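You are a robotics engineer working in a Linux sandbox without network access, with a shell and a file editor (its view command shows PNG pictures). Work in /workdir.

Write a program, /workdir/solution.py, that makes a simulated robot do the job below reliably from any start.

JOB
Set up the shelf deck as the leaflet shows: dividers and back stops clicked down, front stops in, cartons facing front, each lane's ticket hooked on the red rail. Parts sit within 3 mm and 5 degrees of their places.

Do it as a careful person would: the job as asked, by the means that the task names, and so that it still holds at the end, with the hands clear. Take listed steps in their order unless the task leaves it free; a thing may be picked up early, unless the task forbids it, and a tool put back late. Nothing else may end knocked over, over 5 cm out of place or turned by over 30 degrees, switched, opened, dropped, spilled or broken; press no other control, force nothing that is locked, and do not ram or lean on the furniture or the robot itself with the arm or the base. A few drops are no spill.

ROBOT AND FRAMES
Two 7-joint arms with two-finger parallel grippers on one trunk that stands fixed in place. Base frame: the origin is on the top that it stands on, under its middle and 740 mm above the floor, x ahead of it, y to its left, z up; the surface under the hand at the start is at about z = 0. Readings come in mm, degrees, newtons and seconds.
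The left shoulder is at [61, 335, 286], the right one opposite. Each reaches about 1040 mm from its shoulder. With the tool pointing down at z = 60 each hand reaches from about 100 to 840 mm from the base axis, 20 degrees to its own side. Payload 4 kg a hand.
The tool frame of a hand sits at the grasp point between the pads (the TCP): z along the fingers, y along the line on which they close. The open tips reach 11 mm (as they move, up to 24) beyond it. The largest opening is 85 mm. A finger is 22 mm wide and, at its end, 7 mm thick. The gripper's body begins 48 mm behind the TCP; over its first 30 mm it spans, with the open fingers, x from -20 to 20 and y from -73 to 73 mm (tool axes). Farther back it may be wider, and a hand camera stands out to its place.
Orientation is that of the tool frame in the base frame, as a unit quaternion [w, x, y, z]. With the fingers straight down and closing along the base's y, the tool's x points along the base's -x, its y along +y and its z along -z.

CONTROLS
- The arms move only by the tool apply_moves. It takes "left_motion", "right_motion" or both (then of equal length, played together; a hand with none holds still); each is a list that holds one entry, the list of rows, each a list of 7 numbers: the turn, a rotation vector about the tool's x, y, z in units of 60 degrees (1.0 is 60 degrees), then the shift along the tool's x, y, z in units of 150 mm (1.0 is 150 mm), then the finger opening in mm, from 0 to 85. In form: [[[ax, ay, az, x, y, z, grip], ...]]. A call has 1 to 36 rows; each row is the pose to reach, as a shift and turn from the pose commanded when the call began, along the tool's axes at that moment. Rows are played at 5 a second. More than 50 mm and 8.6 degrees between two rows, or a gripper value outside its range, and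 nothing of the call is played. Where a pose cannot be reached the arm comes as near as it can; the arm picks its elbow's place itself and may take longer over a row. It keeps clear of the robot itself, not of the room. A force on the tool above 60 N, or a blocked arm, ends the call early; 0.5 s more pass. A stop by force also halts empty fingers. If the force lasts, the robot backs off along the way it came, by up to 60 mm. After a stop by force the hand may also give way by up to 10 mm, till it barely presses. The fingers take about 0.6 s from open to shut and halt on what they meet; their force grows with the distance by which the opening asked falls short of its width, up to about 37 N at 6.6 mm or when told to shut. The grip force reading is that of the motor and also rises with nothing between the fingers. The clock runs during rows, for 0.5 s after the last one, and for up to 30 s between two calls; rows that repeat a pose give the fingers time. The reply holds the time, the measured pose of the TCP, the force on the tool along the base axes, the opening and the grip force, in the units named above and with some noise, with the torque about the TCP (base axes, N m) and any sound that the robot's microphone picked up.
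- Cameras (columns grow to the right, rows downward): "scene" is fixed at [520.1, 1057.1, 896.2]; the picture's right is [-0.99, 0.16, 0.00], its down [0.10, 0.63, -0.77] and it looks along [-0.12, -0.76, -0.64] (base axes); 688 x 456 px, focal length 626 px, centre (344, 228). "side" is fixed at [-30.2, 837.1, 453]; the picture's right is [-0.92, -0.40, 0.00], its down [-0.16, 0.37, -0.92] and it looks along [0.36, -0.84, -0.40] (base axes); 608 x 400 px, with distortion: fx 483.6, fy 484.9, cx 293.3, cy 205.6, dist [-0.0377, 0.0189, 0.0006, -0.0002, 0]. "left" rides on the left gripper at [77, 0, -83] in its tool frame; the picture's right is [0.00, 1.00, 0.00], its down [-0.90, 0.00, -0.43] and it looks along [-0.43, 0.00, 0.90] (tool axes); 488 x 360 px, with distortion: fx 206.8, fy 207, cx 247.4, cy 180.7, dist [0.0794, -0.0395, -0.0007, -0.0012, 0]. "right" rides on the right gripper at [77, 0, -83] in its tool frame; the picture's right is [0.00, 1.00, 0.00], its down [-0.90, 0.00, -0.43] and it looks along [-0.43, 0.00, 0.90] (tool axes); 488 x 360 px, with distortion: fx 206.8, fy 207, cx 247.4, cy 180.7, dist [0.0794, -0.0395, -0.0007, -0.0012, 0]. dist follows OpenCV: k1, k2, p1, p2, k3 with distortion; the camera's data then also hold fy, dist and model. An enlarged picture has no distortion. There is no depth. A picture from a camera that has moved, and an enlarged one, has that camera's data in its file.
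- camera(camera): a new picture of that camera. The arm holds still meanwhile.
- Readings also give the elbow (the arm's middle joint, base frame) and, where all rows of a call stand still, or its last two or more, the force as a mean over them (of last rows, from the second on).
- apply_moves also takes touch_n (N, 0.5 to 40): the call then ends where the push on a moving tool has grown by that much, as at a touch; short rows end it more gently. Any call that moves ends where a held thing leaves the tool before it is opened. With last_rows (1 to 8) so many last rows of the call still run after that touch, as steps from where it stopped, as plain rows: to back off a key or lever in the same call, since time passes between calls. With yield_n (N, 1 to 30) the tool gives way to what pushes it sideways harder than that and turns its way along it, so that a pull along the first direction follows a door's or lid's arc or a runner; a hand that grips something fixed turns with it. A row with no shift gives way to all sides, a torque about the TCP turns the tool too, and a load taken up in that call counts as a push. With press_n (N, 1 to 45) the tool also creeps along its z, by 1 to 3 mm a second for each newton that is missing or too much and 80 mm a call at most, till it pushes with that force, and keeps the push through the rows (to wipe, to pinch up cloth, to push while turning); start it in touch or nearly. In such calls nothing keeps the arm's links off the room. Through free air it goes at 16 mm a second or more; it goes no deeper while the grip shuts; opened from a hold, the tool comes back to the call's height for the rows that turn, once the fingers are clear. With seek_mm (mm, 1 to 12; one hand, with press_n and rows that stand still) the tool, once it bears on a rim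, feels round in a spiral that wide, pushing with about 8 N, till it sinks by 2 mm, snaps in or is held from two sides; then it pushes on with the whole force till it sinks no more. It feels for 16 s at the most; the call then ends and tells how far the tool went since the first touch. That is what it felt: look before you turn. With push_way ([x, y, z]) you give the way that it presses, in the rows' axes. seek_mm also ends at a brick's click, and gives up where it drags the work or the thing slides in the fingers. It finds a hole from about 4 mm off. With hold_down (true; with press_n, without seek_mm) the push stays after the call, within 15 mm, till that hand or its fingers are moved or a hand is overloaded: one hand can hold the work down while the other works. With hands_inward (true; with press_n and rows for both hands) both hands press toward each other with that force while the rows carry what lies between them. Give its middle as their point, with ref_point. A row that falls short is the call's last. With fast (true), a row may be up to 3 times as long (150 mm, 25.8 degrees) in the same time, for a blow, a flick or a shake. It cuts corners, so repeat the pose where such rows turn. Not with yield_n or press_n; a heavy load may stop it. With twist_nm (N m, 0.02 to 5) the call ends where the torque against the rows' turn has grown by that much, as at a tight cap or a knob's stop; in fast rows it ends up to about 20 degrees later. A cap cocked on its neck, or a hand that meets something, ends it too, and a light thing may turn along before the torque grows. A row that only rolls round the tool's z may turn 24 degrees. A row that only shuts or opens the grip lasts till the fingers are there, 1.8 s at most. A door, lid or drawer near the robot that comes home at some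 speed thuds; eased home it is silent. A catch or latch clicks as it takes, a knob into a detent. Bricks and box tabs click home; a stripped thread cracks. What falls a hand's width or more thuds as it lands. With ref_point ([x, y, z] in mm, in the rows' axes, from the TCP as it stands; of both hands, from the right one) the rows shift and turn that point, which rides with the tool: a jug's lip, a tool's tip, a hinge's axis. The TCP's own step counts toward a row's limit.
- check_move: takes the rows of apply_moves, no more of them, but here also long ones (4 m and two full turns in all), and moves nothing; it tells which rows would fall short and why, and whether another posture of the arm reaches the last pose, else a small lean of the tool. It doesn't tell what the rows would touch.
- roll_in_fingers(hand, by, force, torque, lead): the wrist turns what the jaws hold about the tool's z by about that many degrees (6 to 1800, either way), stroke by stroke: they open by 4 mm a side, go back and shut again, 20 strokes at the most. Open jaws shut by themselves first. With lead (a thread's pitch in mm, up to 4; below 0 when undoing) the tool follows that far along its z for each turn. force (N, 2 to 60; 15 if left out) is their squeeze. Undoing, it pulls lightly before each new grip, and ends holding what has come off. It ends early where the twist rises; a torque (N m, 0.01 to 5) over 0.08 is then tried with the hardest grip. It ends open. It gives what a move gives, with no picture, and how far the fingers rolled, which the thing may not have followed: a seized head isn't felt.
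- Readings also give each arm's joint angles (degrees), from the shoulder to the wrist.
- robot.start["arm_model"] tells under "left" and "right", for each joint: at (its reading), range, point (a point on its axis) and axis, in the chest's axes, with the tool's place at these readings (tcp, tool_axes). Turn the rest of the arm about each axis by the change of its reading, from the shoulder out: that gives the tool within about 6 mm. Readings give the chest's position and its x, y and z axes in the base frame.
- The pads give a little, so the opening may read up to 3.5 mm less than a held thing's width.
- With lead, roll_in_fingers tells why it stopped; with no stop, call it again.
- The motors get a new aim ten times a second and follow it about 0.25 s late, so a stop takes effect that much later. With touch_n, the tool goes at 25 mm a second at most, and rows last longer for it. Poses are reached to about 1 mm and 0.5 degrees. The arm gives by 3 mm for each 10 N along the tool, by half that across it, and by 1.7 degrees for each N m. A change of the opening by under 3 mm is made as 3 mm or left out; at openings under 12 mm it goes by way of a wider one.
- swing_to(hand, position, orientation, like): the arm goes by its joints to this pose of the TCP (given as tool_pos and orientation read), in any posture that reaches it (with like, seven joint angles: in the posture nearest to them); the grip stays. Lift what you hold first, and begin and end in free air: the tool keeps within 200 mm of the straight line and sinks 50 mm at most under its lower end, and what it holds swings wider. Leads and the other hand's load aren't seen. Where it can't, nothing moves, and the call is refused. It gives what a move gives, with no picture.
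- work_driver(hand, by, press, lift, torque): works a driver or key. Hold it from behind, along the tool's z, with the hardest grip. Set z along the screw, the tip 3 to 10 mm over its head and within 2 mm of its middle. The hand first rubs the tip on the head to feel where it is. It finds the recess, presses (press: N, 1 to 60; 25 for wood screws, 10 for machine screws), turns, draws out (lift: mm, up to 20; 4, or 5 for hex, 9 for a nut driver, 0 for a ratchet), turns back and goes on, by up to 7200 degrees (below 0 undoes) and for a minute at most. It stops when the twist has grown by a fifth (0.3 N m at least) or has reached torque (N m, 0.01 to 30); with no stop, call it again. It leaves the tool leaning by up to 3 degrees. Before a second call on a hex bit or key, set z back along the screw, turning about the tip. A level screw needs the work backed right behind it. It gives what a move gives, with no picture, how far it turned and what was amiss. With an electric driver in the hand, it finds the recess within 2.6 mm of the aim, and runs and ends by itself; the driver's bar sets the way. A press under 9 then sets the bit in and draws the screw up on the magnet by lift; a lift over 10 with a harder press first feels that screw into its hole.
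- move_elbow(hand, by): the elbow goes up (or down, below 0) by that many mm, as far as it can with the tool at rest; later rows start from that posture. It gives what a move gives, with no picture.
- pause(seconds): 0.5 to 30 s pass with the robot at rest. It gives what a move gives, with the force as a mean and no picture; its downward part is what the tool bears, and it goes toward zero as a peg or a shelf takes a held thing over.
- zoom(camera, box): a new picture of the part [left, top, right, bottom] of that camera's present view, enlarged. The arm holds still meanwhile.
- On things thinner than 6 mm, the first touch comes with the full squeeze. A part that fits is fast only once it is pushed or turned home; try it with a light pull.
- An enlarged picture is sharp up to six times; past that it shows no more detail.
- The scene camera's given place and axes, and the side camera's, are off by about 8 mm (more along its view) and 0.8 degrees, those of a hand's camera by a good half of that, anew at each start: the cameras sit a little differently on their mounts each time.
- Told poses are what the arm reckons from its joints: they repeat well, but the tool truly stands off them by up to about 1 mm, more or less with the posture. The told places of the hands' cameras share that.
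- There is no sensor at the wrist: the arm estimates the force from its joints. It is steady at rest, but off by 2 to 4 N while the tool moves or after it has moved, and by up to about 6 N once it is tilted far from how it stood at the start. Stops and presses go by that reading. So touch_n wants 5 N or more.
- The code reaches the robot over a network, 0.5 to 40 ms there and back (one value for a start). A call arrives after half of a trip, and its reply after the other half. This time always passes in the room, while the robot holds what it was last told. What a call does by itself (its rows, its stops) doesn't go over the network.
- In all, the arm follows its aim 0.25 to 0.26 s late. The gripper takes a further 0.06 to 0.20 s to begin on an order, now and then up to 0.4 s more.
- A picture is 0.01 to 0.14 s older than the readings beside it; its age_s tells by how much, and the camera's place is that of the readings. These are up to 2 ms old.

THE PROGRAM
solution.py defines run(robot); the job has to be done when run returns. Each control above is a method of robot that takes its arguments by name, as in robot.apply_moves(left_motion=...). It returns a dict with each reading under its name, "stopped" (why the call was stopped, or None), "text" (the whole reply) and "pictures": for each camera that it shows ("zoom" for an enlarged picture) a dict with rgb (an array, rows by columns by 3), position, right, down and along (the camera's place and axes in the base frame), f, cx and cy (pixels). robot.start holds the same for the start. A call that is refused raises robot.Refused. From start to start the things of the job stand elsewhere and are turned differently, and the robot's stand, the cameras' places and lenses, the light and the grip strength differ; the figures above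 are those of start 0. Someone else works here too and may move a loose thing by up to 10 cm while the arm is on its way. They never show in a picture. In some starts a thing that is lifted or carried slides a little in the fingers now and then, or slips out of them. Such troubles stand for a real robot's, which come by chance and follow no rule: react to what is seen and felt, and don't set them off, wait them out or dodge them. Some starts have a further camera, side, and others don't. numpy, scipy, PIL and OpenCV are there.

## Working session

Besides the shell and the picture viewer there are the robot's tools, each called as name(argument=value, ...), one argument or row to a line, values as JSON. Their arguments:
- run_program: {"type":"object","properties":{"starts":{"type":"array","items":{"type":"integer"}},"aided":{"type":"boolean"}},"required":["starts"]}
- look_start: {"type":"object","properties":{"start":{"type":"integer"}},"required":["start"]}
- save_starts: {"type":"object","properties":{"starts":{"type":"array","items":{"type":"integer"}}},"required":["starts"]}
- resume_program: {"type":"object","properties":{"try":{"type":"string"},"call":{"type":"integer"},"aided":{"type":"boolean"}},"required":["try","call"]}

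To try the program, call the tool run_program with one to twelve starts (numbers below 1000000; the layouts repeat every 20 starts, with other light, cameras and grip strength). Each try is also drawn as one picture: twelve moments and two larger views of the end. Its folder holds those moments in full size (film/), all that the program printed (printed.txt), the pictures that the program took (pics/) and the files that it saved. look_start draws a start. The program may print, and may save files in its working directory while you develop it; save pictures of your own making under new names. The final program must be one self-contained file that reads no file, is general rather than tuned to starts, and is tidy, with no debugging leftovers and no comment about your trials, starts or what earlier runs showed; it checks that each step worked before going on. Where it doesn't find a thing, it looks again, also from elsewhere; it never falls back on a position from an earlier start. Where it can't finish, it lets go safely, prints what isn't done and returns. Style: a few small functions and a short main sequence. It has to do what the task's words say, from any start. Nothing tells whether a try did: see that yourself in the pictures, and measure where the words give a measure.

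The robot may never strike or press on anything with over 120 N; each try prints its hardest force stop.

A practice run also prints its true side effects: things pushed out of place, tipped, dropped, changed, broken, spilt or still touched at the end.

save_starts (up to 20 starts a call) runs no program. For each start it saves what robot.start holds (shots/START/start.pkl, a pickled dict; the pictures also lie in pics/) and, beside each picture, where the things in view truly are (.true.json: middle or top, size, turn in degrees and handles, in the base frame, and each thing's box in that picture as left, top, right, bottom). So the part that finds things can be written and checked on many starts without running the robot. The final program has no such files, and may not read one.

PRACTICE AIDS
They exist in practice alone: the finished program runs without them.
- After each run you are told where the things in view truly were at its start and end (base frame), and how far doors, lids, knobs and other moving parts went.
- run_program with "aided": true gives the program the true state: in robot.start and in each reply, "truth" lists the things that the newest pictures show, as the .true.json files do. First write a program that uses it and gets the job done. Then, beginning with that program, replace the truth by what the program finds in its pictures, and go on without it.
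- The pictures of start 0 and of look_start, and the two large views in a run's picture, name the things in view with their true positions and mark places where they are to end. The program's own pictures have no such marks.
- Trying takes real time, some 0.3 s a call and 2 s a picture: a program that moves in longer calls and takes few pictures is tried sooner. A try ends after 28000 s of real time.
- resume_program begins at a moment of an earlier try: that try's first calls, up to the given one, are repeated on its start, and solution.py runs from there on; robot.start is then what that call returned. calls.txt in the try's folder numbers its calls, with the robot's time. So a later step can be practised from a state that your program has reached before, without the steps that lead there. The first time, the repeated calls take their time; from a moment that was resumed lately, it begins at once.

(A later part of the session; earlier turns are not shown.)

```bash
cd /workdir; cp -r dev/src dev/src_ok027; cat dev/src/10_geometry* dev/src/20_shapes* dev/src/25_kinds*
```

```text
import collections
import contextlib
import copy
import dataclasses
import functools
import itertools

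import cv2
import numpy as np
from scipy import ndimage
from scipy.spatial import ConvexHull
from scipy.spatial.transform import Rotation


# ---------------------------------------------------------------- geometry (mm, degrees)

def pose(x=0.0, y=0.0, z=0.0, yaw=0.0, pitch=0.0, roll=0.0):
    T = np.eye(4)
    T[:3, :3] = Rotation.from_euler("xyz", [roll, pitch, yaw], degrees=True).as_matrix()
    T[:3, 3] = x, y, z
    return T


def twist(v):
    """The pose of a shift and a rotation vector, or the poses of many."""
    T = np.tile(np.eye(4), v.shape[:-1] + (1, 1))
    T[..., :3, :3] = Rotation.from_rotvec(np.radians(v[..., 3:])).as_matrix()
    T[..., :3, 3] = v[..., :3]
    return T


def twists(ranges, steps):
    """All shifts and rotation vectors on a grid, each of their six parts within a range about zero."""
    return np.array(list(itertools.product(*(np.arange(-r, r + 0.1, step) for r, step in zip(ranges, np.repeat(steps, 3))))))


def untwist(T):
    return np.r_[T[:3, 3], np.degrees(Rotation.from_matrix(T[:3, :3]).as_rotvec())]


def inverse(T):
    return np.linalg.inv(T)


def apply(T, points):
    return np.asarray(points, float) @ T[:3, :3].T + T[:3, 3]


def heading(T):
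    return np.degrees(np.arctan2(T[1, 0], T[0, 0]))


def offset(A, B):
    """Distance and angle between two poses."""
    v = untwist(inverse(A) @ B)
    return np.linalg.norm(v[:3]), np.linalg.norm(v[3:])


def raised(T, by):
    return pose(z=by) @ T


def box(x0, x1, y0, y1, z0, z1):
    return np.array([[x, y, z] for x in (x0, x1) for y in (y0, y1) for z in (z0, z1)], float)


def plate(half_outline, axis, a, b):
    """A plate from a to b along an axis, its outline mirrored about the upright middle line."""
    return np.array([np.insert([s * u, z], axis, t) for u, z in half_outline for s in (-1, 1) for t in (a, b)], float)


def drum(radius, z0, z1):
    return np.array([[radius * np.cos(a), radius * np.sin(a), z] for a in np.arange(8) * np.pi / 4 for z in (z0, z1)])


def hole(x, y, z, half_x, half_y):
    return np.array([[x + a * half_x, y + b * half_y, z] for a, b in ((-1, -1), (1, -1), (1, 1), (-1, 1))], float)


class Shape:
    """Convex solids and the rims of holes, with points sampled along their edges."""

    def __init__(self, solids, rims=(), step=3.0, bevel=0.0):
        self.solids, self.rims, self.planes = solids, rims, []
        self.corners = np.vstack(solids)
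        self.half = np.ptp(self.corners, axis=0) / 2
        self.middle = self.corners.min(0) + self.half
        edges = []
        for corners in solids:
            hull = ConvexHull(corners)
            normals = hull.equations[:, :3]
            self.planes.append(np.unique(hull.equations.round(5), axis=0))
            for i, k in np.ndindex(hull.neighbors.shape):
                j = hull.neighbors[i, k]
                if j > i and normals[i] @ normals[j] < 0.999:
                    edges.append((*corners[np.delete(hull.simplices[i], k)], normals[i], normals[j]))
        for rim in rims:
            normal = np.cross(rim[1] - rim[0], rim[2] - rim[1])
            normal /= np.linalg.norm(normal)
            edges += [(a, b, normal, normal) for a, b in zip(rim, np.roll(rim, -1, axis=0))]
        samples = []
        for a, b, n1, n2 in edges:
            length = np.linalg.norm(b - a)
            count = int(np.clip(length / step, 1, 30))
            samples += [(a + (b - a) * (k + 0.5) / count, (b - a) / length, n1, n2) for k in range(count)]
        samples = np.array(samples)
        open_air = self.distance(samples[:, 0] + 0.3 * (samples[:, 2] + samples[:, 3])) > 0
        self.sharp, self.tangents, self.n1, self.n2 = samples[open_air].transpose(1, 0, 2)
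        self.frame = np.vstack([self.corners, self.sharp])
        self.points = self.sharp - bevel * (self.n1 + self.n2)

    def distance(self, points):
        """A lower bound of each point's distance to the solids, negative inside them."""
        return np.min([(points @ p[:, :3].T + p[:, 3]).max(axis=-1) for p in self.planes], axis=0)

    def nearest(self, points, limit):
        """The least distance of some points to the solids, if under a limit."""
        near = (np.abs(points - self.middle) < self.half + limit).all(1)
        return min(limit, self.distance(points[near]).min()) if near.any() else limit

    def hides(self, points, eye, margin=-0.05):
        """Which points have a solid between themselves and the eye."""
        rays = eye - points
        hidden = np.zeros(len(points), bool)
        for p in self.planes:
            slope = rays @ p[:, :3].T
            t = (margin - points @ p[:, :3].T - p[:, 3]) / np.where(np.abs(slope) < 1e-9, 1e-9, slope)
            enter = np.where(slope < 0, t, 0).max(axis=1).clip(0)
            leave = np.where(slope < 0, 1, t).min(axis=1).clip(None, 1)
            hidden |= leave > enter
        return hidden

    def probes(self):
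        """Points inside the shape, beginning near its middle, and points a little way outside it."""
        random = np.random.default_rng(0)
        points = random.uniform(self.corners.min(0) - 14, self.corners.max(0) + 14, (60000, 3))
        distance = self.distance(points)
        inside, outside = points[distance < -0.5][:60], points[(distance > 7) & (distance < 14)][:60]
        return inside[np.linalg.norm(inside - inside.mean(0), axis=1).argsort()], outside

    def seen_from(self, eye):
        rays = eye - self.points
        rays /= np.linalg.norm(rays, axis=1, keepdims=True)
        facing = np.maximum((rays * self.n1).sum(1), (rays * self.n2).sum(1)) > 0.05
        return facing & ~self.hides(self.sharp, eye)


def gap_between(shape, T, bodies, limit):
    """The least distance, if under a limit, from a shape at a pose to bodies, each a shape and its pose."""
    for other, U in bodies:
        M = inverse(U) @ T
        if np.linalg.norm(apply(M, shape.middle) - other.middle) < np.linalg.norm(shape.half) + np.linalg.norm(other.half) + limit:
            limit = shape.nearest(apply(inverse(M), other.frame), other.nearest(apply(M, shape.frame), max(limit, 0)))
            if limit <= 0:
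                return 0.0
    return limit


def lookalikes(shape):
    """The turns about its middle after which a shape takes up about the same room."""
    middle, turns = pose(*shape.middle), [twist(np.r_[0, 0, 0, v]) for v in Rotation.create_group("O").as_rotvec(degrees=True)]
    return [middle @ T @ inverse(middle) for T in turns if np.abs(np.abs(T[:3, :3]) @ shape.half - shape.half).max() < 2]


def resting_poses(shape):
    """The ways in which a shape can lie on a top."""
    hull, areas = ConvexHull(shape.corners), {}
    for corners, plane in zip(shape.corners[hull.simplices], hull.equations.round(3)):
        areas[tuple(plane)] = areas.get(tuple(plane), 0) + np.linalg.norm(np.cross(*(corners[1:] - corners[0]))) / 2
    rests = []
    for plane in (plane for plane, area in areas.items() if area > 0.04 * hull.area):
        rests.append(pose(z=-plane[3]))
        rests[-1][:3, :3] = Rotation.align_vectors([[0, 0, -1]], [plane[:3]])[0].as_matrix()
    return rests

# ---------------------------------------------------------------- the things of the job
# Every part's frame has x toward the shelf's back, y to the left and z up from its underside.

DECK_TOP = 34.0
LANES = (64.0, 0.0, -64.0)
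DIVIDER_LINES = (96.0, 32.0, -32.0, -96.0)

DECK = Shape(
    [box(-83.2, 86.8, -112, 112, 0, DECK_TOP), box(-85.9, -83.2, -112, 112, 0, DECK_TOP + 12)]
    + [box(x - 3.8, x + 3.8, y - 2.8, y + 2.8, DECK_TOP, DECK_TOP + 7.6) for x in (-69, 69) for y in DIVIDER_LINES]
    + [box(24.4, 39.6, y - 3.6, y + 3.6, DECK_TOP, DECK_TOP + 7.6) for y in LANES],
    [hole(-62.1, y, DECK_TOP, 1.9, 22.5) for y in LANES])
DIVIDER = Shape(
    [plate([(77, 1), (77, 43), (72.5, 53.3), (62, 58)], 1, -1.5, 1.5)]
    + [box(x - 8, x + 8, -7, 7, 0, 9) for x in (-69, 69)], step=2.0)
BACK_STOP = Shape(
    [plate([(14, 0), (21, 16), (21, 68), (15, 74)], 0, -20, -16), box(-16, 22, -14, 14, 0, 9)],
    [hole(0, 0, 9, 8.6, 4.65), hole(0, 0, 0, 8.6, 4.65)[::-1]], step=2.0)
FRONT_STOP = Shape([plate([(22, 0), (22, 42), (18, 46)], 0, -1.5, 1.5)], step=1.5)
CARTON = Shape([box(-17, 17, -28, 28, 0, 100)], bevel=0.33)
TICKET = Shape([box(-4.5, -2.2, -24, 24, 0, 22), box(-4.5, 4.3, -24, 24, 22, 38), box(2, 4.3, -24, 24, 11, 22)],
               [apply(pose(-4.55, pitch=-90), hole(15.2, 0, 0, 12.6, 21.4))], step=2.0)
SLOT_RACK = Shape([box(-22, 22, -115, 115, 0, 16)], [hole(0, y, 16, 1.9, 23) for y in (-78, 0, 78)], step=5.0)
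HOOK_RACK = Shape([box(-20, 20, -115, 115, 0, 12), box(-1, 1, -115, 115, 12, 42)], step=5.0)
LEAFLET_FACE = pose(pitch=30.2)
LEAFLET = Shape([apply(LEAFLET_FACE, box(0, 2, -213, 213, 0, 305))],
                [apply(LEAFLET_FACE @ pose(pitch=-90), hole(141, 0, 0, *half)) for half in ((133, 68), (44.3, 203))], step=10.0)

COLUMN = Shape([drum(54, 0, 330)], step=20.0)
TRUNK = Shape([drum(50, 0, 120)], step=20.0)

# Brightness, red against blue and green against both; and the mean and spread of each colour in these terms.
TINTS = np.float32([[1 / 3, 1, -0.5], [1 / 3, 0, 1], [1 / 3, -1, -0.5]])
COLOURS = {"pink": [(0.1, 0.3, -0.22), (0.5, 0.13, 0.08)], "green": [(0.0, 0.08, 0.29), (0.5, 0.11, 0.1)],
           "blue": [(0.0, -0.45, 0.01), (0.5, 0.16, 0.07)], "grey": [(0.05, 0.1, 0.01), (0.4, 0.032, 0.035)],
           "black": [(-0.85, 0.09, 0.0), (0.38, 0.09, 0.06)], "wood": [(0.0, 0.68, 0.06), (0.5, 0.17, 0.08)]}


def tip_reach(gap):
    """How far the finger tips stand beyond the TCP."""
    return np.sqrt(57.5 ** 2 - (gap / 2 - 5.5) ** 2) - 33.3


@functools.lru_cache(maxsize=None)
def hand_shape(gap, whole=True):
    """The gripper in the tool frame; the whole hand also has its camera and the wrist."""
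    y, tip = gap / 2, tip_reach(gap)
    elbow = np.interp(gap, [0, 50, 85], [57, 62, 63]), np.interp(gap, [0, 85], [-65, -90])

    def link(half_x, outline):
        return [np.array([[x, s * u, z] for u, z in outline for x in (-half_x, half_x)]) for s in (-1, 1)]

    return Shape(
        link(11, [(y, tip), (y + 7, tip), (y + 8, tip - 38), (y, tip - 38)])
        + link(8, [(y + 7, tip - 14), (y + 15, tip - 36), (y + 32, tip - 49), (y + 2, tip - 50)])
        + link(19.5, [(y + 2, tip - 44), (y + 8, tip - 39), (y + 14, tip - 44), (19, -78), (7, -78)])
        + link(14, [(y + 22, tip - 46), (y + 31, tip - 48), (elbow[0] + 7, elbow[1]), (elbow[0] + 5, elbow[1] - 8), (30, -90)])
        + [box(-20, 20, -30, 30, -78, -48), box(-23, 23, -38, 38, -100, -78), drum(42, -150, -100)]
        + whole * [drum(48, -330, -150), box(60, 101, -16, 16, -117, -81), box(-62, 75, -21, 21, -124, -83),
                   box(20, 83, -47, 47, -170, -139)], step=7.0)
class Grasp:
    """The tool's pose in a part's frame, the width between the pads and how poor a hold it is."""

    def __init__(self, T, width, cost=0.0):
        self.pose, self.width, self.cost = T, width, cost

    def opening(self, slack):
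        return max(13, round(self.width + slack))


def pinches(axis, width, point, over, cost=0.0):
    """Grasps from all round that close along one of a part's axes, with the tips so far over a point."""
    y, u, v = np.roll(np.eye(3), -axis, axis=0)
    grasps = []
    for angle, flip in itertools.product(np.radians(range(0, 360, 10)), (1, -1)):
        z = np.cos(angle) * u + np.sin(angle) * v
        T = pose(*(point + (over - tip_reach(width)) * z))
        T[:3, :3] = np.c_[np.cross(flip * y, z), flip * y, z]
        grasps.append(Grasp(T, width, cost))
    return grasps


def printed(x, ys, zs, contrast, marked):
    """A face of a part as points, its normal, which of the points lie on a white label, and how plain that should be."""
    y, z = (a.ravel() for a in np.meshgrid(np.linspace(*ys, 24), np.linspace(*zs, 24)))
    return np.c_[np.full(y.size, x), y, z], np.array([np.sign(x), 0, 0]), marked(y, z), contrast


@dataclasses.dataclass(eq=False, repr=False)
class Kind:
    name: str
    shape: Shape
    grasps: list = ()
    hover: tuple = ()           # how far behind and over its place it is lined up
    gate: tuple = ()            # the same for a point on its way down
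    play: tuple = ()            # whether it can slide along x and y in its place
    clicks: bool = False
    soft: bool = False
    prints: list = ()           # faces that tell its front from its back
    flips: list = ()            # half turns after which its outline looks the same
    two_sided: bool = False


HALF_TURN = pose(yaw=180)
DECKS, LEAFLETS = Kind("deck", DECK), Kind("leaflet", LEAFLET)
SLOT_RACKS, HOOK_RACKS = Kind("rack of the front stops", SLOT_RACK), Kind("rack of the tickets", HOOK_RACK)
DIVIDERS = Kind(
    "divider", DIVIDER, hover=(0, 28), gate=(0, 12), clicks=True, two_sided=True,
    grasps=pinches(1, 3, (0, 0, 47), 12) + pinches(1, 3, (-25, 0, 47), 12, 4) + pinches(1, 3, (25, 0, 47), 12, 4)
    + pinches(2, 9, (-69, 0, 4.5), -2.7, 4) + pinches(2, 9, (69, 0, 4.5), -2.7, 4)
    + pinches(2, 57, (-30, 0, 29.5), 1, 8) + pinches(2, 57, (30, 0, 29.5), 1, 8)
    + pinches(1, 3, (-58, 0, 38), 10, 10) + pinches(1, 3, (58, 0, 38), 10, 10))
BACK_STOPS = Kind(
    "back stop", BACK_STOP, hover=(0, 64), gate=(0, 12), clicks=True,
    grasps=pinches(0, 4, (-18, 0, 63), 11) + pinches(1, 42, (-18, 0, 60), 6, 6)
    + pinches(1, 28, (10, 0, 4.5), 12, 3) + pinches(2, 9, (14, 0, 4.5), 10, 2) + pinches(1, 42, (-18, 0, 30), 2, 8))
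FRONT_STOPS = Kind(
    "front stop", FRONT_STOP, hover=(0, 72), gate=(0, 17), two_sided=True,
    grasps=pinches(0, 3, (0, 0, 37), 9) + pinches(1, 44, (0, 0, 34), 6, 3) + pinches(1, 44, (0, 0, 14), 1.2, 6)
    + pinches(1, 44, (0, 0, 32), 1.2, 8) + pinches(0, 3, (0, 0, 23), 0, 8) + pinches(2, 46, (0, 0, 23), 1.2, 10))
CARTONS = Kind(
    "carton", CARTON, hover=(-3, 106), gate=(1.4, 24), play=(True, True), soft=True,
    grasps=pinches(0, 34, (0, 0, 90), 8) + pinches(1, 56, (0, 0, 90), 8) + pinches(0, 34, (0, 0, 90), 2, 2)
    + pinches(1, 56, (0, 0, 90), 2, 2) + pinches(0, 34, (0, 0, 40), 8, 4) + pinches(1, 56, (0, 0, 40), 8, 4)
    + pinches(0, 34, (0, 0, 12), 6, 8) + pinches(1, 56, (0, 0, 12), 6, 8),
    prints=[printed(-17, (-24, 24), (16, 64), 0.5, lambda y, z: np.hypot(y, z - 44) < 12.5),
            printed(17, (-24, 24), (6, 64), 0.5, lambda y, z: (abs(y) < 17) & (abs(z - 23) < 17))],
    flips=[pose(), HALF_TURN, pose(z=100, roll=180), pose(z=100, roll=180) @ HALF_TURN])
TICKETS = Kind(
    "ticket", TICKET, hover=(-8, 40), gate=(0.4, 16), play=(False, True),
    grasps=pinches(1, 48, (-9, 0, 33), 5) + pinches(0, 8.8, (0, 0, 31), 5, 2) + pinches(1, 48, (0, 0, 10), 1, 6)
    + pinches(1, 48, (0, 0, 28), 1, 8) + pinches(2, 38, (-1, 0, 19), 2, 10),
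    prints=[printed(-4.5, (-20, 20), (16, 37), 1.2, lambda y, z: z < 27.8)], flips=[pose(), HALF_TURN])
RACKS = {FRONT_STOPS: SLOT_RACKS, TICKETS: HOOK_RACKS}
RIDING_HEIGHTS = {FRONT_STOPS: 5.0, TICKETS: 20.0}


def misfit(kind, T, place):
    """How far a part at a pose is off a place, as a share of what the job allows."""
    middle = pose(*kind.shape.middle)
    offsets = [offset(T @ middle, U @ middle) for U in [place] + kind.two_sided * [place @ HALF_TURN]]
    return min(max(distance / 3, angle / 5) for distance, angle in offsets)


@dataclasses.dataclass(eq=False)
class Thing:
    kind: Kind
    colour: str
    pose: np.ndarray
    seat: np.ndarray = None     # its place in the deck's frame, once it sits there
    origin: np.ndarray = None   # where it was last taken from
    proof: np.ndarray = None    # how well each of its flips agrees with the print seen so far
    retouches: int = 0          # how often it was taken up again to be set more exactly

    @property
    def shape(self):
        return self.kind.shape

    @property
    def corners(self):
        return apply(self.pose, self.shape.corners)

    @property
    def middle(self):
        return apply(self.pose, self.shape.middle)
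```

```bash
cd /workdir; cat dev/src/30_vision* dev/src/35_search*
```

```text
# ---------------------------------------------------------------- pictures

def camera_pose(picture):
    T = pose(*picture["position"])
    T[:3, :3] = Rotation.from_matrix(np.c_[picture["right"], picture["down"], picture["along"]]).as_matrix()
    return T


class View:
    """A picture without distortion, and the camera that took it."""

    def __init__(self, picture, arm):
        self.f, self.centre = picture["f"], np.array([picture["cx"], picture["cy"]]) - 0.5
        self.rgb = np.ascontiguousarray(picture["rgb"])
        self.valid = np.ones(self.rgb.shape[:2], np.uint8)
        if "dist" in picture:
            K = np.array([[self.f, 0, self.centre[0]], [0, self.f, self.centre[1]], [0, 0, 1]])
            lens = K.copy()
            lens[1, 1] = picture["fy"]
            maps = cv2.initUndistortRectifyMap(lens, np.array(picture["dist"]), None, K, self.rgb.shape[1::-1], cv2.CV_32FC1)
            self.rgb = cv2.remap(self.rgb, *maps, cv2.INTER_CUBIC, borderMode=cv2.BORDER_REPLICATE)
            self.valid = cv2.remap(self.valid, *maps, cv2.INTER_NEAREST)
        self.valid = cv2.erode(self.valid, np.ones((7, 7)), borderValue=0)
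        self.log = cv2.GaussianBlur(np.log(self.rgb.astype(np.float32) + 15), (0, 0), 0.8)
        self.arm, self.shift, self.told, self.edge_maps = arm, arm.shift, camera_pose(picture), {}
        self.hands = [(hand_shape(round(a.gap), whole=a is not arm), a.tool) for a in (arm, arm.other)]

    @property
    def camera(self):
        return self.shift @ self.told @ self.arm.mount

    def project(self, points, camera=None):
        q = apply(inverse(self.camera if camera is None else camera), points)
        return self.f * q[..., :2] / np.maximum(q[..., 2:], 1.0) + self.centre

    def scale(self, point):
        """Pixels per mm at a point."""
        return self.f / max(apply(inverse(self.camera), point)[2], 20.0)

    def lookup(self, image, points):
        """The values of a map of this picture at some points; the border's for those beyond it."""
        u, v = np.rint(self.project(points)).astype(int).T
        return image[v.clip(0, image.shape[0] - 1), u.clip(0, image.shape[1] - 1)]

    def shows(self, points, others=()):
        """Which points lie in the picture and are hidden neither by the hands nor by other things."""
        ok = self.lookup(self.valid, points) > 0
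        for shape, T, margin in [(*hand, 0.5) for hand in self.hands] + [(*other, -0.05) for other in others]:
            back = inverse(T)
            ok &= ~shape.hides(apply(back, points), apply(back, self.camera[:3, 3]), margin)
        return ok

    def free(self):
        """The pixels that the hands leave free."""
        u, v = np.meshgrid(*(np.arange(2, n, 4) for n in self.valid.shape[::-1]))
        rays = np.c_[(np.c_[u.ravel(), v.ravel()] - self.centre) / self.f, np.ones(u.size)]
        free = self.shows(apply(self.camera, 500 * rays)).reshape(u.shape).astype(np.float32)
        return cv2.resize(cv2.erode(free, np.ones((3, 3))), self.valid.shape[::-1])

    def tints(self):
        """The tints of the pixels, measured from the table's."""
        tints = self.log @ TINTS
        spots = spread_over(np.arange(100, 650, 15), np.arange(-500, 560, 15), [0])[:, :3, 3]
        table = np.vstack([self.lookup(tints, spots[self.shows(spots)]), *tints[30::100, 30::100]])
        return tints - np.float32([np.percentile(table[:, 0], 35), *np.median(table[:, 1:], axis=0)])

    def contours(self):
        """For each pixel, how clearly an edge passes through it, and the angle of that edge's normal."""
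        gx, gy = (cv2.Sobel(self.log, cv2.CV_32F, *order, scale=1 / 8) for order in ((1, 0), (0, 1)))
        xx, yy, xy = (cv2.blur((a * b).mean(2), (3, 3)) for a, b in ((gx, gx), (gy, gy), (gx, gy)))
        return np.clip((np.hypot(xx - yy, 2 * xy) ** 0.5 - 0.008) / 0.03, 0, 1), 0.5 * np.arctan2(2 * xy, xx - yy)

    def without(self, bodies):
        """A copy whose contours leave out the hands and the edges of some bodies."""
        mask = np.zeros(self.valid.shape, np.uint8)
        for shape, T in bodies:
            use = shape.seen_from(apply(inverse(T), self.camera[:3, 3]))
            ends = np.stack([self.project(apply(T, (shape.points + k * shape.tangents)[use])) for k in (-4, 4)], 1)
            cv2.polylines(mask, ends.clip(-999, 1999).round().astype(np.int32), False, 1, round(3 + 2 * self.scale(T[:3, 3])))
        view = copy.copy(self)
        view.contours, view.edge_maps = (self.contours[0] * (1 - mask) * self.free, self.contours[1]), {}
        return view

    def likeness(self, colour):
        mean, spread = np.float32(COLOURS[colour])
        return np.exp(-0.125 * (((self.tints - mean) / spread) ** 2).sum(2) ** 2)


class Edges:
    """For the visible edge points of a shape at a pose, the edges found beside them in a view."""

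    def __init__(self, shape, T, view, reach, others=()):
        points = apply(T, shape.points)
        use = shape.seen_from(apply(inverse(T), view.camera[:3, 3])) & view.shows(points, others)
        self.view, self.count, self.scale = view, use.sum(), view.scale(points.mean(0))
        self.points, self.normals, self.found = np.zeros((0, 3)), np.zeros((0, 2)), np.zeros((0, 2))
        if not self.count:
            return
        uv = view.project(points[use])
        along = view.project(apply(T, shape.points + 0.01 * shape.tangents)[use]) - uv
        along /= np.linalg.norm(along, axis=1, keepdims=True) + 1e-12
        across = along[:, ::-1] * [-1, 1]
        radius = max(2.0, reach * self.scale)
        s = np.arange(-int(2 * radius) - 2, int(2 * radius) + 3) / 2
        lines = [(uv[:, None] + e * along[:, None] + s[:, None] * across[:, None]).astype(np.float32) for e in (-1.5, 0, 1.5)]
        profile = np.mean([cv2.remap(view.log, xy, None, cv2.INTER_LINEAR, borderMode=cv2.BORDER_REPLICATE) for xy in lines], 0)
        g = 2 * np.sqrt((np.gradient(profile, axis=1) ** 2).mean(2))
        peak = (g[:, 1:-1] >= g[:, :-2]) & (g[:, 1:-1] >= g[:, 2:]) & (g[:, 1:-1] > 0.012)
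        merit = peak * np.sqrt(g[:, 1:-1]) * np.exp(-(s[1:-1] / radius) ** 2)
        i, k = np.arange(len(uv)), merit.argmax(1) + 1
        before, at, after = g[i, k - 1], g[i, k], g[i, k + 1]
        shift = s[k] + 0.25 * (before - after) / np.minimum(before - 2 * at + after, -1e-9)
        hit = merit.max(1) > 0
        self.points, self.normals, self.found = shape.points[use][hit], across[hit], (uv + shift[:, None] * across)[hit]

    def errors(self, T, camera=None):
        """How far, in mm, the shape's edges at pose T miss the found ones."""
        uv = self.view.project(apply(T, self.points), camera)
        return ((uv - self.found) * self.normals).sum(1) / self.scale


def solve(errors, x, sigma, spread):
    """Robust least squares, from x on, for small corrections whose expected sizes are sigma (0: fixed).

    Neighbouring edge points err alike, so that each counts for a fraction of a measurement."""
    sigma, x = np.array(sigma, float), x.copy()
    free = np.flatnonzero(sigma)
    for _ in range(4):
        e = errors(x)
        J = np.array([errors(x + 0.01 * np.eye(len(x))[k]) - e for k in free]).T / 0.01
        w = 1 / (1 + (e / spread) ** 2) / max(spread, 0.3) ** 2 / 12
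        prior = np.diag(sigma[free] ** -2.0)
        x[free] -= np.linalg.solve(J.T * w @ J + prior, J.T * w @ e + prior @ x[free])
    return x


def fit(shape, T, views, sigma, reach=3.0, others=(), pivot=None, x=np.zeros(6)):
    """Pull a shape onto the edges in the views. Its pose may change along and about the pivot's axes, from a change x on.

    Returns the pose and the share of its visible edge points that have an edge on them."""
    pivot = T if pivot is None else pivot
    start = inverse(pivot) @ T
    T = pivot @ twist(x) @ start
    for r in [reach * 0.7 ** k for k in range(12) if reach * 0.7 ** k > 0.7] + [0.7, 0.7]:
        edges = [Edges(shape, T, view, r, others) for view in views]
        if sum(len(e.points) for e in edges) < 8:
            return T, 0.0
        spread = max(r / 4, 0.4 / max(e.scale for e in edges))
        x = solve(lambda v: np.concatenate([e.errors(pivot @ twist(v) @ start) for e in edges]), x, sigma, spread)
        T = pivot @ twist(x) @ start
    hits = sum((np.abs(e.errors(T)) < max(0.5, 1.0 / e.scale)).sum() for e in edges)
    return T, hits / sum(e.count for e in edges)


def edge_maps(view, tolerance):
    """For eight directions, how clearly an edge of that direction passes within tolerance pixels."""
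    strength, angle = view.contours
    disc = cv2.getStructuringElement(cv2.MORPH_ELLIPSE, (2 * int(tolerance / 2) + 1,) * 2)
    maps = [cv2.dilate(strength * np.square(np.square(np.square(np.sin(angle - k * np.pi / 8)))), disc) for k in range(8)]
    return np.dstack([cv2.GaussianBlur(m, (0, 0), max(tolerance / 3, 0.5)) for m in maps]).astype(np.float16)


def edge_scores(shape, poses, view, tolerance, count=100):
    """How well the edges in a view bear out each of many poses of a shape, from 0 to 1."""
    pixels = round(tolerance * view.scale(poses[:, :3, 3].mean(0)))
    if pixels not in view.edge_maps:
        view.edge_maps[pixels] = edge_maps(view, pixels)
    maps = view.edge_maps[pixels]
    pick = np.linspace(0, len(shape.points) - 1, count).astype(int)
    points, tangents, n1, n2 = (a[pick].astype(np.float32) for a in (shape.points, shape.tangents, shape.n1, shape.n2))
    h, w = view.valid.shape
    scores = []
    for M in np.array_split((inverse(view.camera) @ poses).astype(np.float32), len(poses) // 4000 + 1):
        turn = M[:, :3, :3].transpose(0, 2, 1)
        q, d = points @ turn + M[:, None, :3, 3], tangents @ turn
        facing = np.minimum((n1 @ turn * q).sum(2), (n2 @ turn * q).sum(2)) < 0
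        xy = q[..., :2] / np.maximum(q[..., 2:], 1)
        along = d[..., :2] - xy * d[..., 2:]
        k = np.rint(np.arctan2(along[..., 1], along[..., 0]) * 8 / np.pi).astype(int) % 8
        u, v = np.rint(view.f * xy + view.centre).astype(int).transpose(2, 0, 1)
        inside = (u >= 0) & (u < w) & (v >= 0) & (v < h)
        value = np.where(inside, maps[v * inside, u * inside, k], 0.15)
        scores.append((value * facing).sum(1) / np.maximum(facing.sum(1), 1))
    return np.concatenate(scores)


def refit(shape, T, views, sigma, others, pivot, slides):
    """Fit a shape from where it was, from the likeliest of some slides, and then from the likeliest poses close by.

    The further tries free a fit that has caught the wrong one of two neighbouring edges."""
    start, best = inverse(pivot) @ T, fit(shape, T, views, sigma, 3, others, pivot)
    shakes = np.random.default_rng(0).normal(0, 0.6, (1500, 6)) * sigma
    for changes, tolerance, count in ((slides, 2.0, 1), (shakes, 0.7, 2)):
        changes = changes + untwist(inverse(pivot) @ best[0] @ inverse(start))
        scores = sum(edge_scores(shape, pivot @ twist(changes) @ start, view, tolerance) for view in views)
        for change in changes[np.argsort(-scores)[:count]]:
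            other = fit(shape, T, views, sigma, 1 + tolerance, others, pivot, change)
            best = other if other[1] > best[1] + 0.05 else best
    return best


def spread_over(xs, ys, yaws, rest=np.eye(4)):
    """All poses with these places and turns on the top, for one way of resting on it."""
    poses = np.repeat(np.array([pose(yaw=a) @ rest for a in yaws])[None], len(xs) * len(ys), axis=0)
    poses[:, :, :2, 3] += np.stack(np.meshgrid(xs, ys), -1).reshape(-1, 1, 2)
    return poses.reshape(-1, 4, 4)
ON_TOP = (5, 5, 0, 0, 0, 5)


def carve(views, images, low, size, step):
    """For a grid of points, the sum of one map from each view at the pixels that show them."""
    volume = np.zeros((size[2], size[1], size[0]), np.float32)
    for view, image in zip(views, images):
        K = np.array([[view.f, 0, view.centre[0]], [0, view.f, view.centre[1]], [0, 0, 1]])
        P = K @ (inverse(view.camera) @ pose(*low))[:3] * [step, step, step, 1]
        for k, layer in enumerate(volume):
            layer += cv2.warpPerspective(image, np.c_[P[:, :2], P[:, 3] + k * P[:, 2]], tuple(size[:2]), flags=cv2.WARP_INVERSE_MAP | 1)
    return volume.T


def colour_volume(views, colour, *grid):
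    """For a grid of points, the share of the views that show a colour there."""
    seen = carve(views, [view.free for view in views], *grid)
    return carve(views, [view.likeness(colour) * view.free for view in views], *grid) / np.maximum(seen, 2.5)


def colour_guesses(shape, colour, views, area, rests, known, step=4.0):
    """The poses at which a shape fills a patch of a colour best. Rests are its ways of lying on the top."""
    inside, outside = shape.probes
    rim = np.ceil(np.linalg.norm(outside - inside[0], axis=1).max() / step).astype(int) + 1
    low = np.array([area[0], area[2], 0]) - step * np.array([rim, rim, 0])
    top = max(apply(rest, outside)[:, 2].max() for rest in rests)
    size = np.array([area[1] - area[0] + 2 * rim * step, area[3] - area[2] + 2 * rim * step, top + 2 * step]) / step
    volume = colour_volume(views, colour, low, size.astype(int), step)
    poses, scores = [], []
    for rest in rests:
        layer = round(apply(rest, inside[0])[2] / step)
        cells = np.argwhere(volume[rim:-rim, rim:-rim, layer] > 0.4) + rim
        cells = np.c_[cells, np.full(len(cells), layer)]
        for other, T in known:
            cells = cells[other.distance(apply(inverse(T), low + step * cells)) > 0]
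        for yaw in range(0, 360, 4) if len(cells) else ():
            T = pose(yaw=yaw) @ rest
            T[:2, 3] -= apply(T, inside[0])[:2]
            shares = []
            for probes in (inside, outside):
                x, y, z = np.rint(apply(T, probes) / step).astype(int).T
                shares.append(volume[cells[:, :1] + x[z >= 0], cells[:, 1:2] + y[z >= 0], z[z >= 0]].mean(1))
            score = shares[0] - 0.7 * shares[1]
            for k in score.argsort()[-150:]:
                poses.append(T + np.outer([*(low + step * cells[k])[:2], 0, 0], [0, 0, 0, 1]))
                scores.append(score[k])
    return np.reshape(poses, (-1, 4, 4)), np.array(scores)


def best_views(shape, T, views, count):
    points = apply(T, shape.probes[0])
    return sorted(views, key=lambda view: -view.lookup(view.free, points).mean() ** 2 * view.f / np.linalg.norm(view.camera[:3, 3] - points[0]))[:count]


def edge_guesses(shape, views, area, rests, yaws, step):
    """Poses all over an area, with how well the edges in the views bear them out."""
    poses = np.vstack([spread_over(np.arange(*area[:2], step), np.arange(*area[2:], step), yaws, rest) for rest in rests])
    return poses, np.mean([edge_scores(shape, poses, view, step) for view in views], axis=0)


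def candidates(shape, poses, scores, views, count, known=(), sigma=ON_TOP, reach=4):
    """Of many guesses, the one that fits best at each of the likeliest places, with its merit; the best come first."""
    middles, scores, found = poses[:, :3] @ [*shape.middle, 1], scores.copy(), []
    while len(found) < count and len(scores) and scores.max() > 0.15:
        distances = np.linalg.norm(middles - middles[scores.argmax()], axis=1)
        near = np.flatnonzero(distances < 22)
        near = near[scores[near].argsort()[-1500:]]
        close = best_views(shape, poses[near[-1]], views, 5)
        edges = np.mean([edge_scores(shape, poses[near], view, reach) for view in close[:4]], axis=0)
        k = near[(scores[near] * edges ** 2).argmax()]
        T, quality = fit(shape, poses[k], close, sigma, reach, known, pose(*middles[k]))
        found.append((quality * np.sqrt(max(scores[k], 0)), T))
        scores[distances < 16] = 0
    return sorted(found, key=lambda f: -f[0])


def edges_in_space(views, known, low, size, step):
    """Grid cells off the known bodies in which the views' edges meet, with the edges' direction and weight there."""
    cells = np.argwhere(carve(views, [view.contours[0] for view in views], low, size, step) > 1.5)
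    points, planes = low + step * cells, np.zeros((len(cells), 3, 3))
    for view in views:
        strength, angle = (view.lookup(image, points) for image in view.contours)
        q, across = apply(inverse(view.camera), points), np.c_[np.cos(angle), np.sin(angle)]
        normals = np.c_[across, -(across * q[:, :2]).sum(1) / q[:, 2]] @ view.camera[:3, :3].T
        planes += np.sqrt(strength)[:, None, None] * normals[:, :, None] * normals[:, None] / (normals ** 2).sum(1)[:, None, None]
    values, vectors = np.linalg.eigh(planes)
    weights = np.clip(values.sum(1) - 2, 0, None) ** 2 * np.exp(-values[:, 0] / 0.008)
    use = np.flatnonzero(weights > 0.1)
    for shape, T in known:
        use = use[shape.distance(apply(inverse(T), points[use])) > 1.5]
    return cells[use], vectors[use, :, 0], weights[use]


def tumbled_guesses(shape, views, known, point, radius, step, count=80000):
    """Poses of any tilt near a point that lay one of a shape's edges along an edge in space; the likeliest of them."""
    low, size = np.array([point[0] - radius, point[1] - radius, 1]), (np.array([2 * radius, 2 * radius, 180]) / step).astype(int)
    cells, directions, weights = edges_in_space(views, known, low, size, step)
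    if not len(cells):
        return np.zeros((0, 4, 4))
    volume = np.zeros(size + 2, np.float32)
    volume[tuple(cells.T + 1)] = np.minimum(weights, 3)
    volume = ndimage.gaussian_filter(ndimage.maximum_filter(volume, 2), 1)
    random = np.random.default_rng(0)
    k, j = random.choice(len(cells), count, p=weights / weights.sum()), random.choice(len(shape.points), count)

    def frames(x):
        y = np.cross(x, random.normal(size=x.shape))
        y /= np.linalg.norm(y, axis=1, keepdims=True)
        return np.stack([x, y, np.cross(x, y)], 1)

    poses = np.tile(np.eye(4), (count, 1, 1))
    poses[:, :3, :3] = frames(directions[k] * random.choice([-1, 1], (count, 1))).transpose(0, 2, 1) @ frames(shape.tangents[j])
    poses[:, :3, 3] = low + step * cells[k] - np.einsum("nij,nj->ni", poses[:, :3, :3], shape.points[j])
    poses = poses[(poses[:, 2, :3] @ shape.corners.T).min(1) + poses[:, 2, 3] > -6]
    outline = random.choice(shape.points, 60) @ poses[:, :3, :3].transpose(0, 2, 1) + poses[:, None, :3, 3]
    scores = volume[tuple(np.rint((outline - low) / step + 1).astype(int).clip(0, size + 1).T)].mean(0)
    return poses[scores.argsort()[-3000:]]


def sharpen(shape, poses, views, count):
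    """Shake many guesses into line with the edges in the views, and return some of the best that differ."""
    random, middle = np.random.default_rng(0), pose(*shape.middle)
    for tolerance in (5, 4, 3, 2, 2):
        scores = np.mean([edge_scores(shape, poses, view, tolerance, 60) for view in views], axis=0)
        outlines, best = shape.points[::len(shape.points) // 12] @ poses[:, :3, :3].transpose(0, 2, 1) + poses[:, None, :3, 3], []
        while len(best) < 2 * count * tolerance and scores.max() > 0:
            best.append(poses[scores.argmax()])
            scores[np.linalg.norm(outlines - outlines[scores.argmax()], axis=2).mean(1) < 6] = 0
        shakes = random.normal(0, 0.4 * tolerance, (80, 6)) * np.repeat([1, 60 / np.linalg.norm(shape.half)], 3)
        shakes = np.array([middle @ twist(v) @ inverse(middle) for v in shakes] + [np.eye(4)])
        poses = (np.reshape(best, (-1, 1, 4, 4)) @ shakes).reshape(-1, 4, 4)
    return best[:count]


def print_match(thing, T, views, others):
    """How well the white labels on a thing at a pose show in the views: below 0 where they should and don't."""
    total = 0.0
    for (points, normal, marked, contrast), view in itertools.product(thing.kind.prints, views):
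        points = apply(T, points)
        ray = view.camera[:3, 3] - points.mean(0)
        facing = T[:3, :3] @ normal @ ray / np.linalg.norm(ray)
        seen = view.shows(points, others) if facing > 0.2 else np.zeros(len(points), bool)
        if min((seen & marked).sum(), (seen & ~marked).sum()) > 30:
            fading = np.subtract(COLOURS["grey"][0], COLOURS[thing.colour][0])[1:]
            pale = view.lookup(view.log, points) @ TINTS @ np.r_[0.6, fading / (fading @ fading)]
            step = pale[seen & marked].mean() - pale[seen & ~marked].mean()
            total += facing * seen.mean() * (min(step / contrast, step / 2.2 / (pale[seen].std() + 0.01)) - 0.3)
    return total
```

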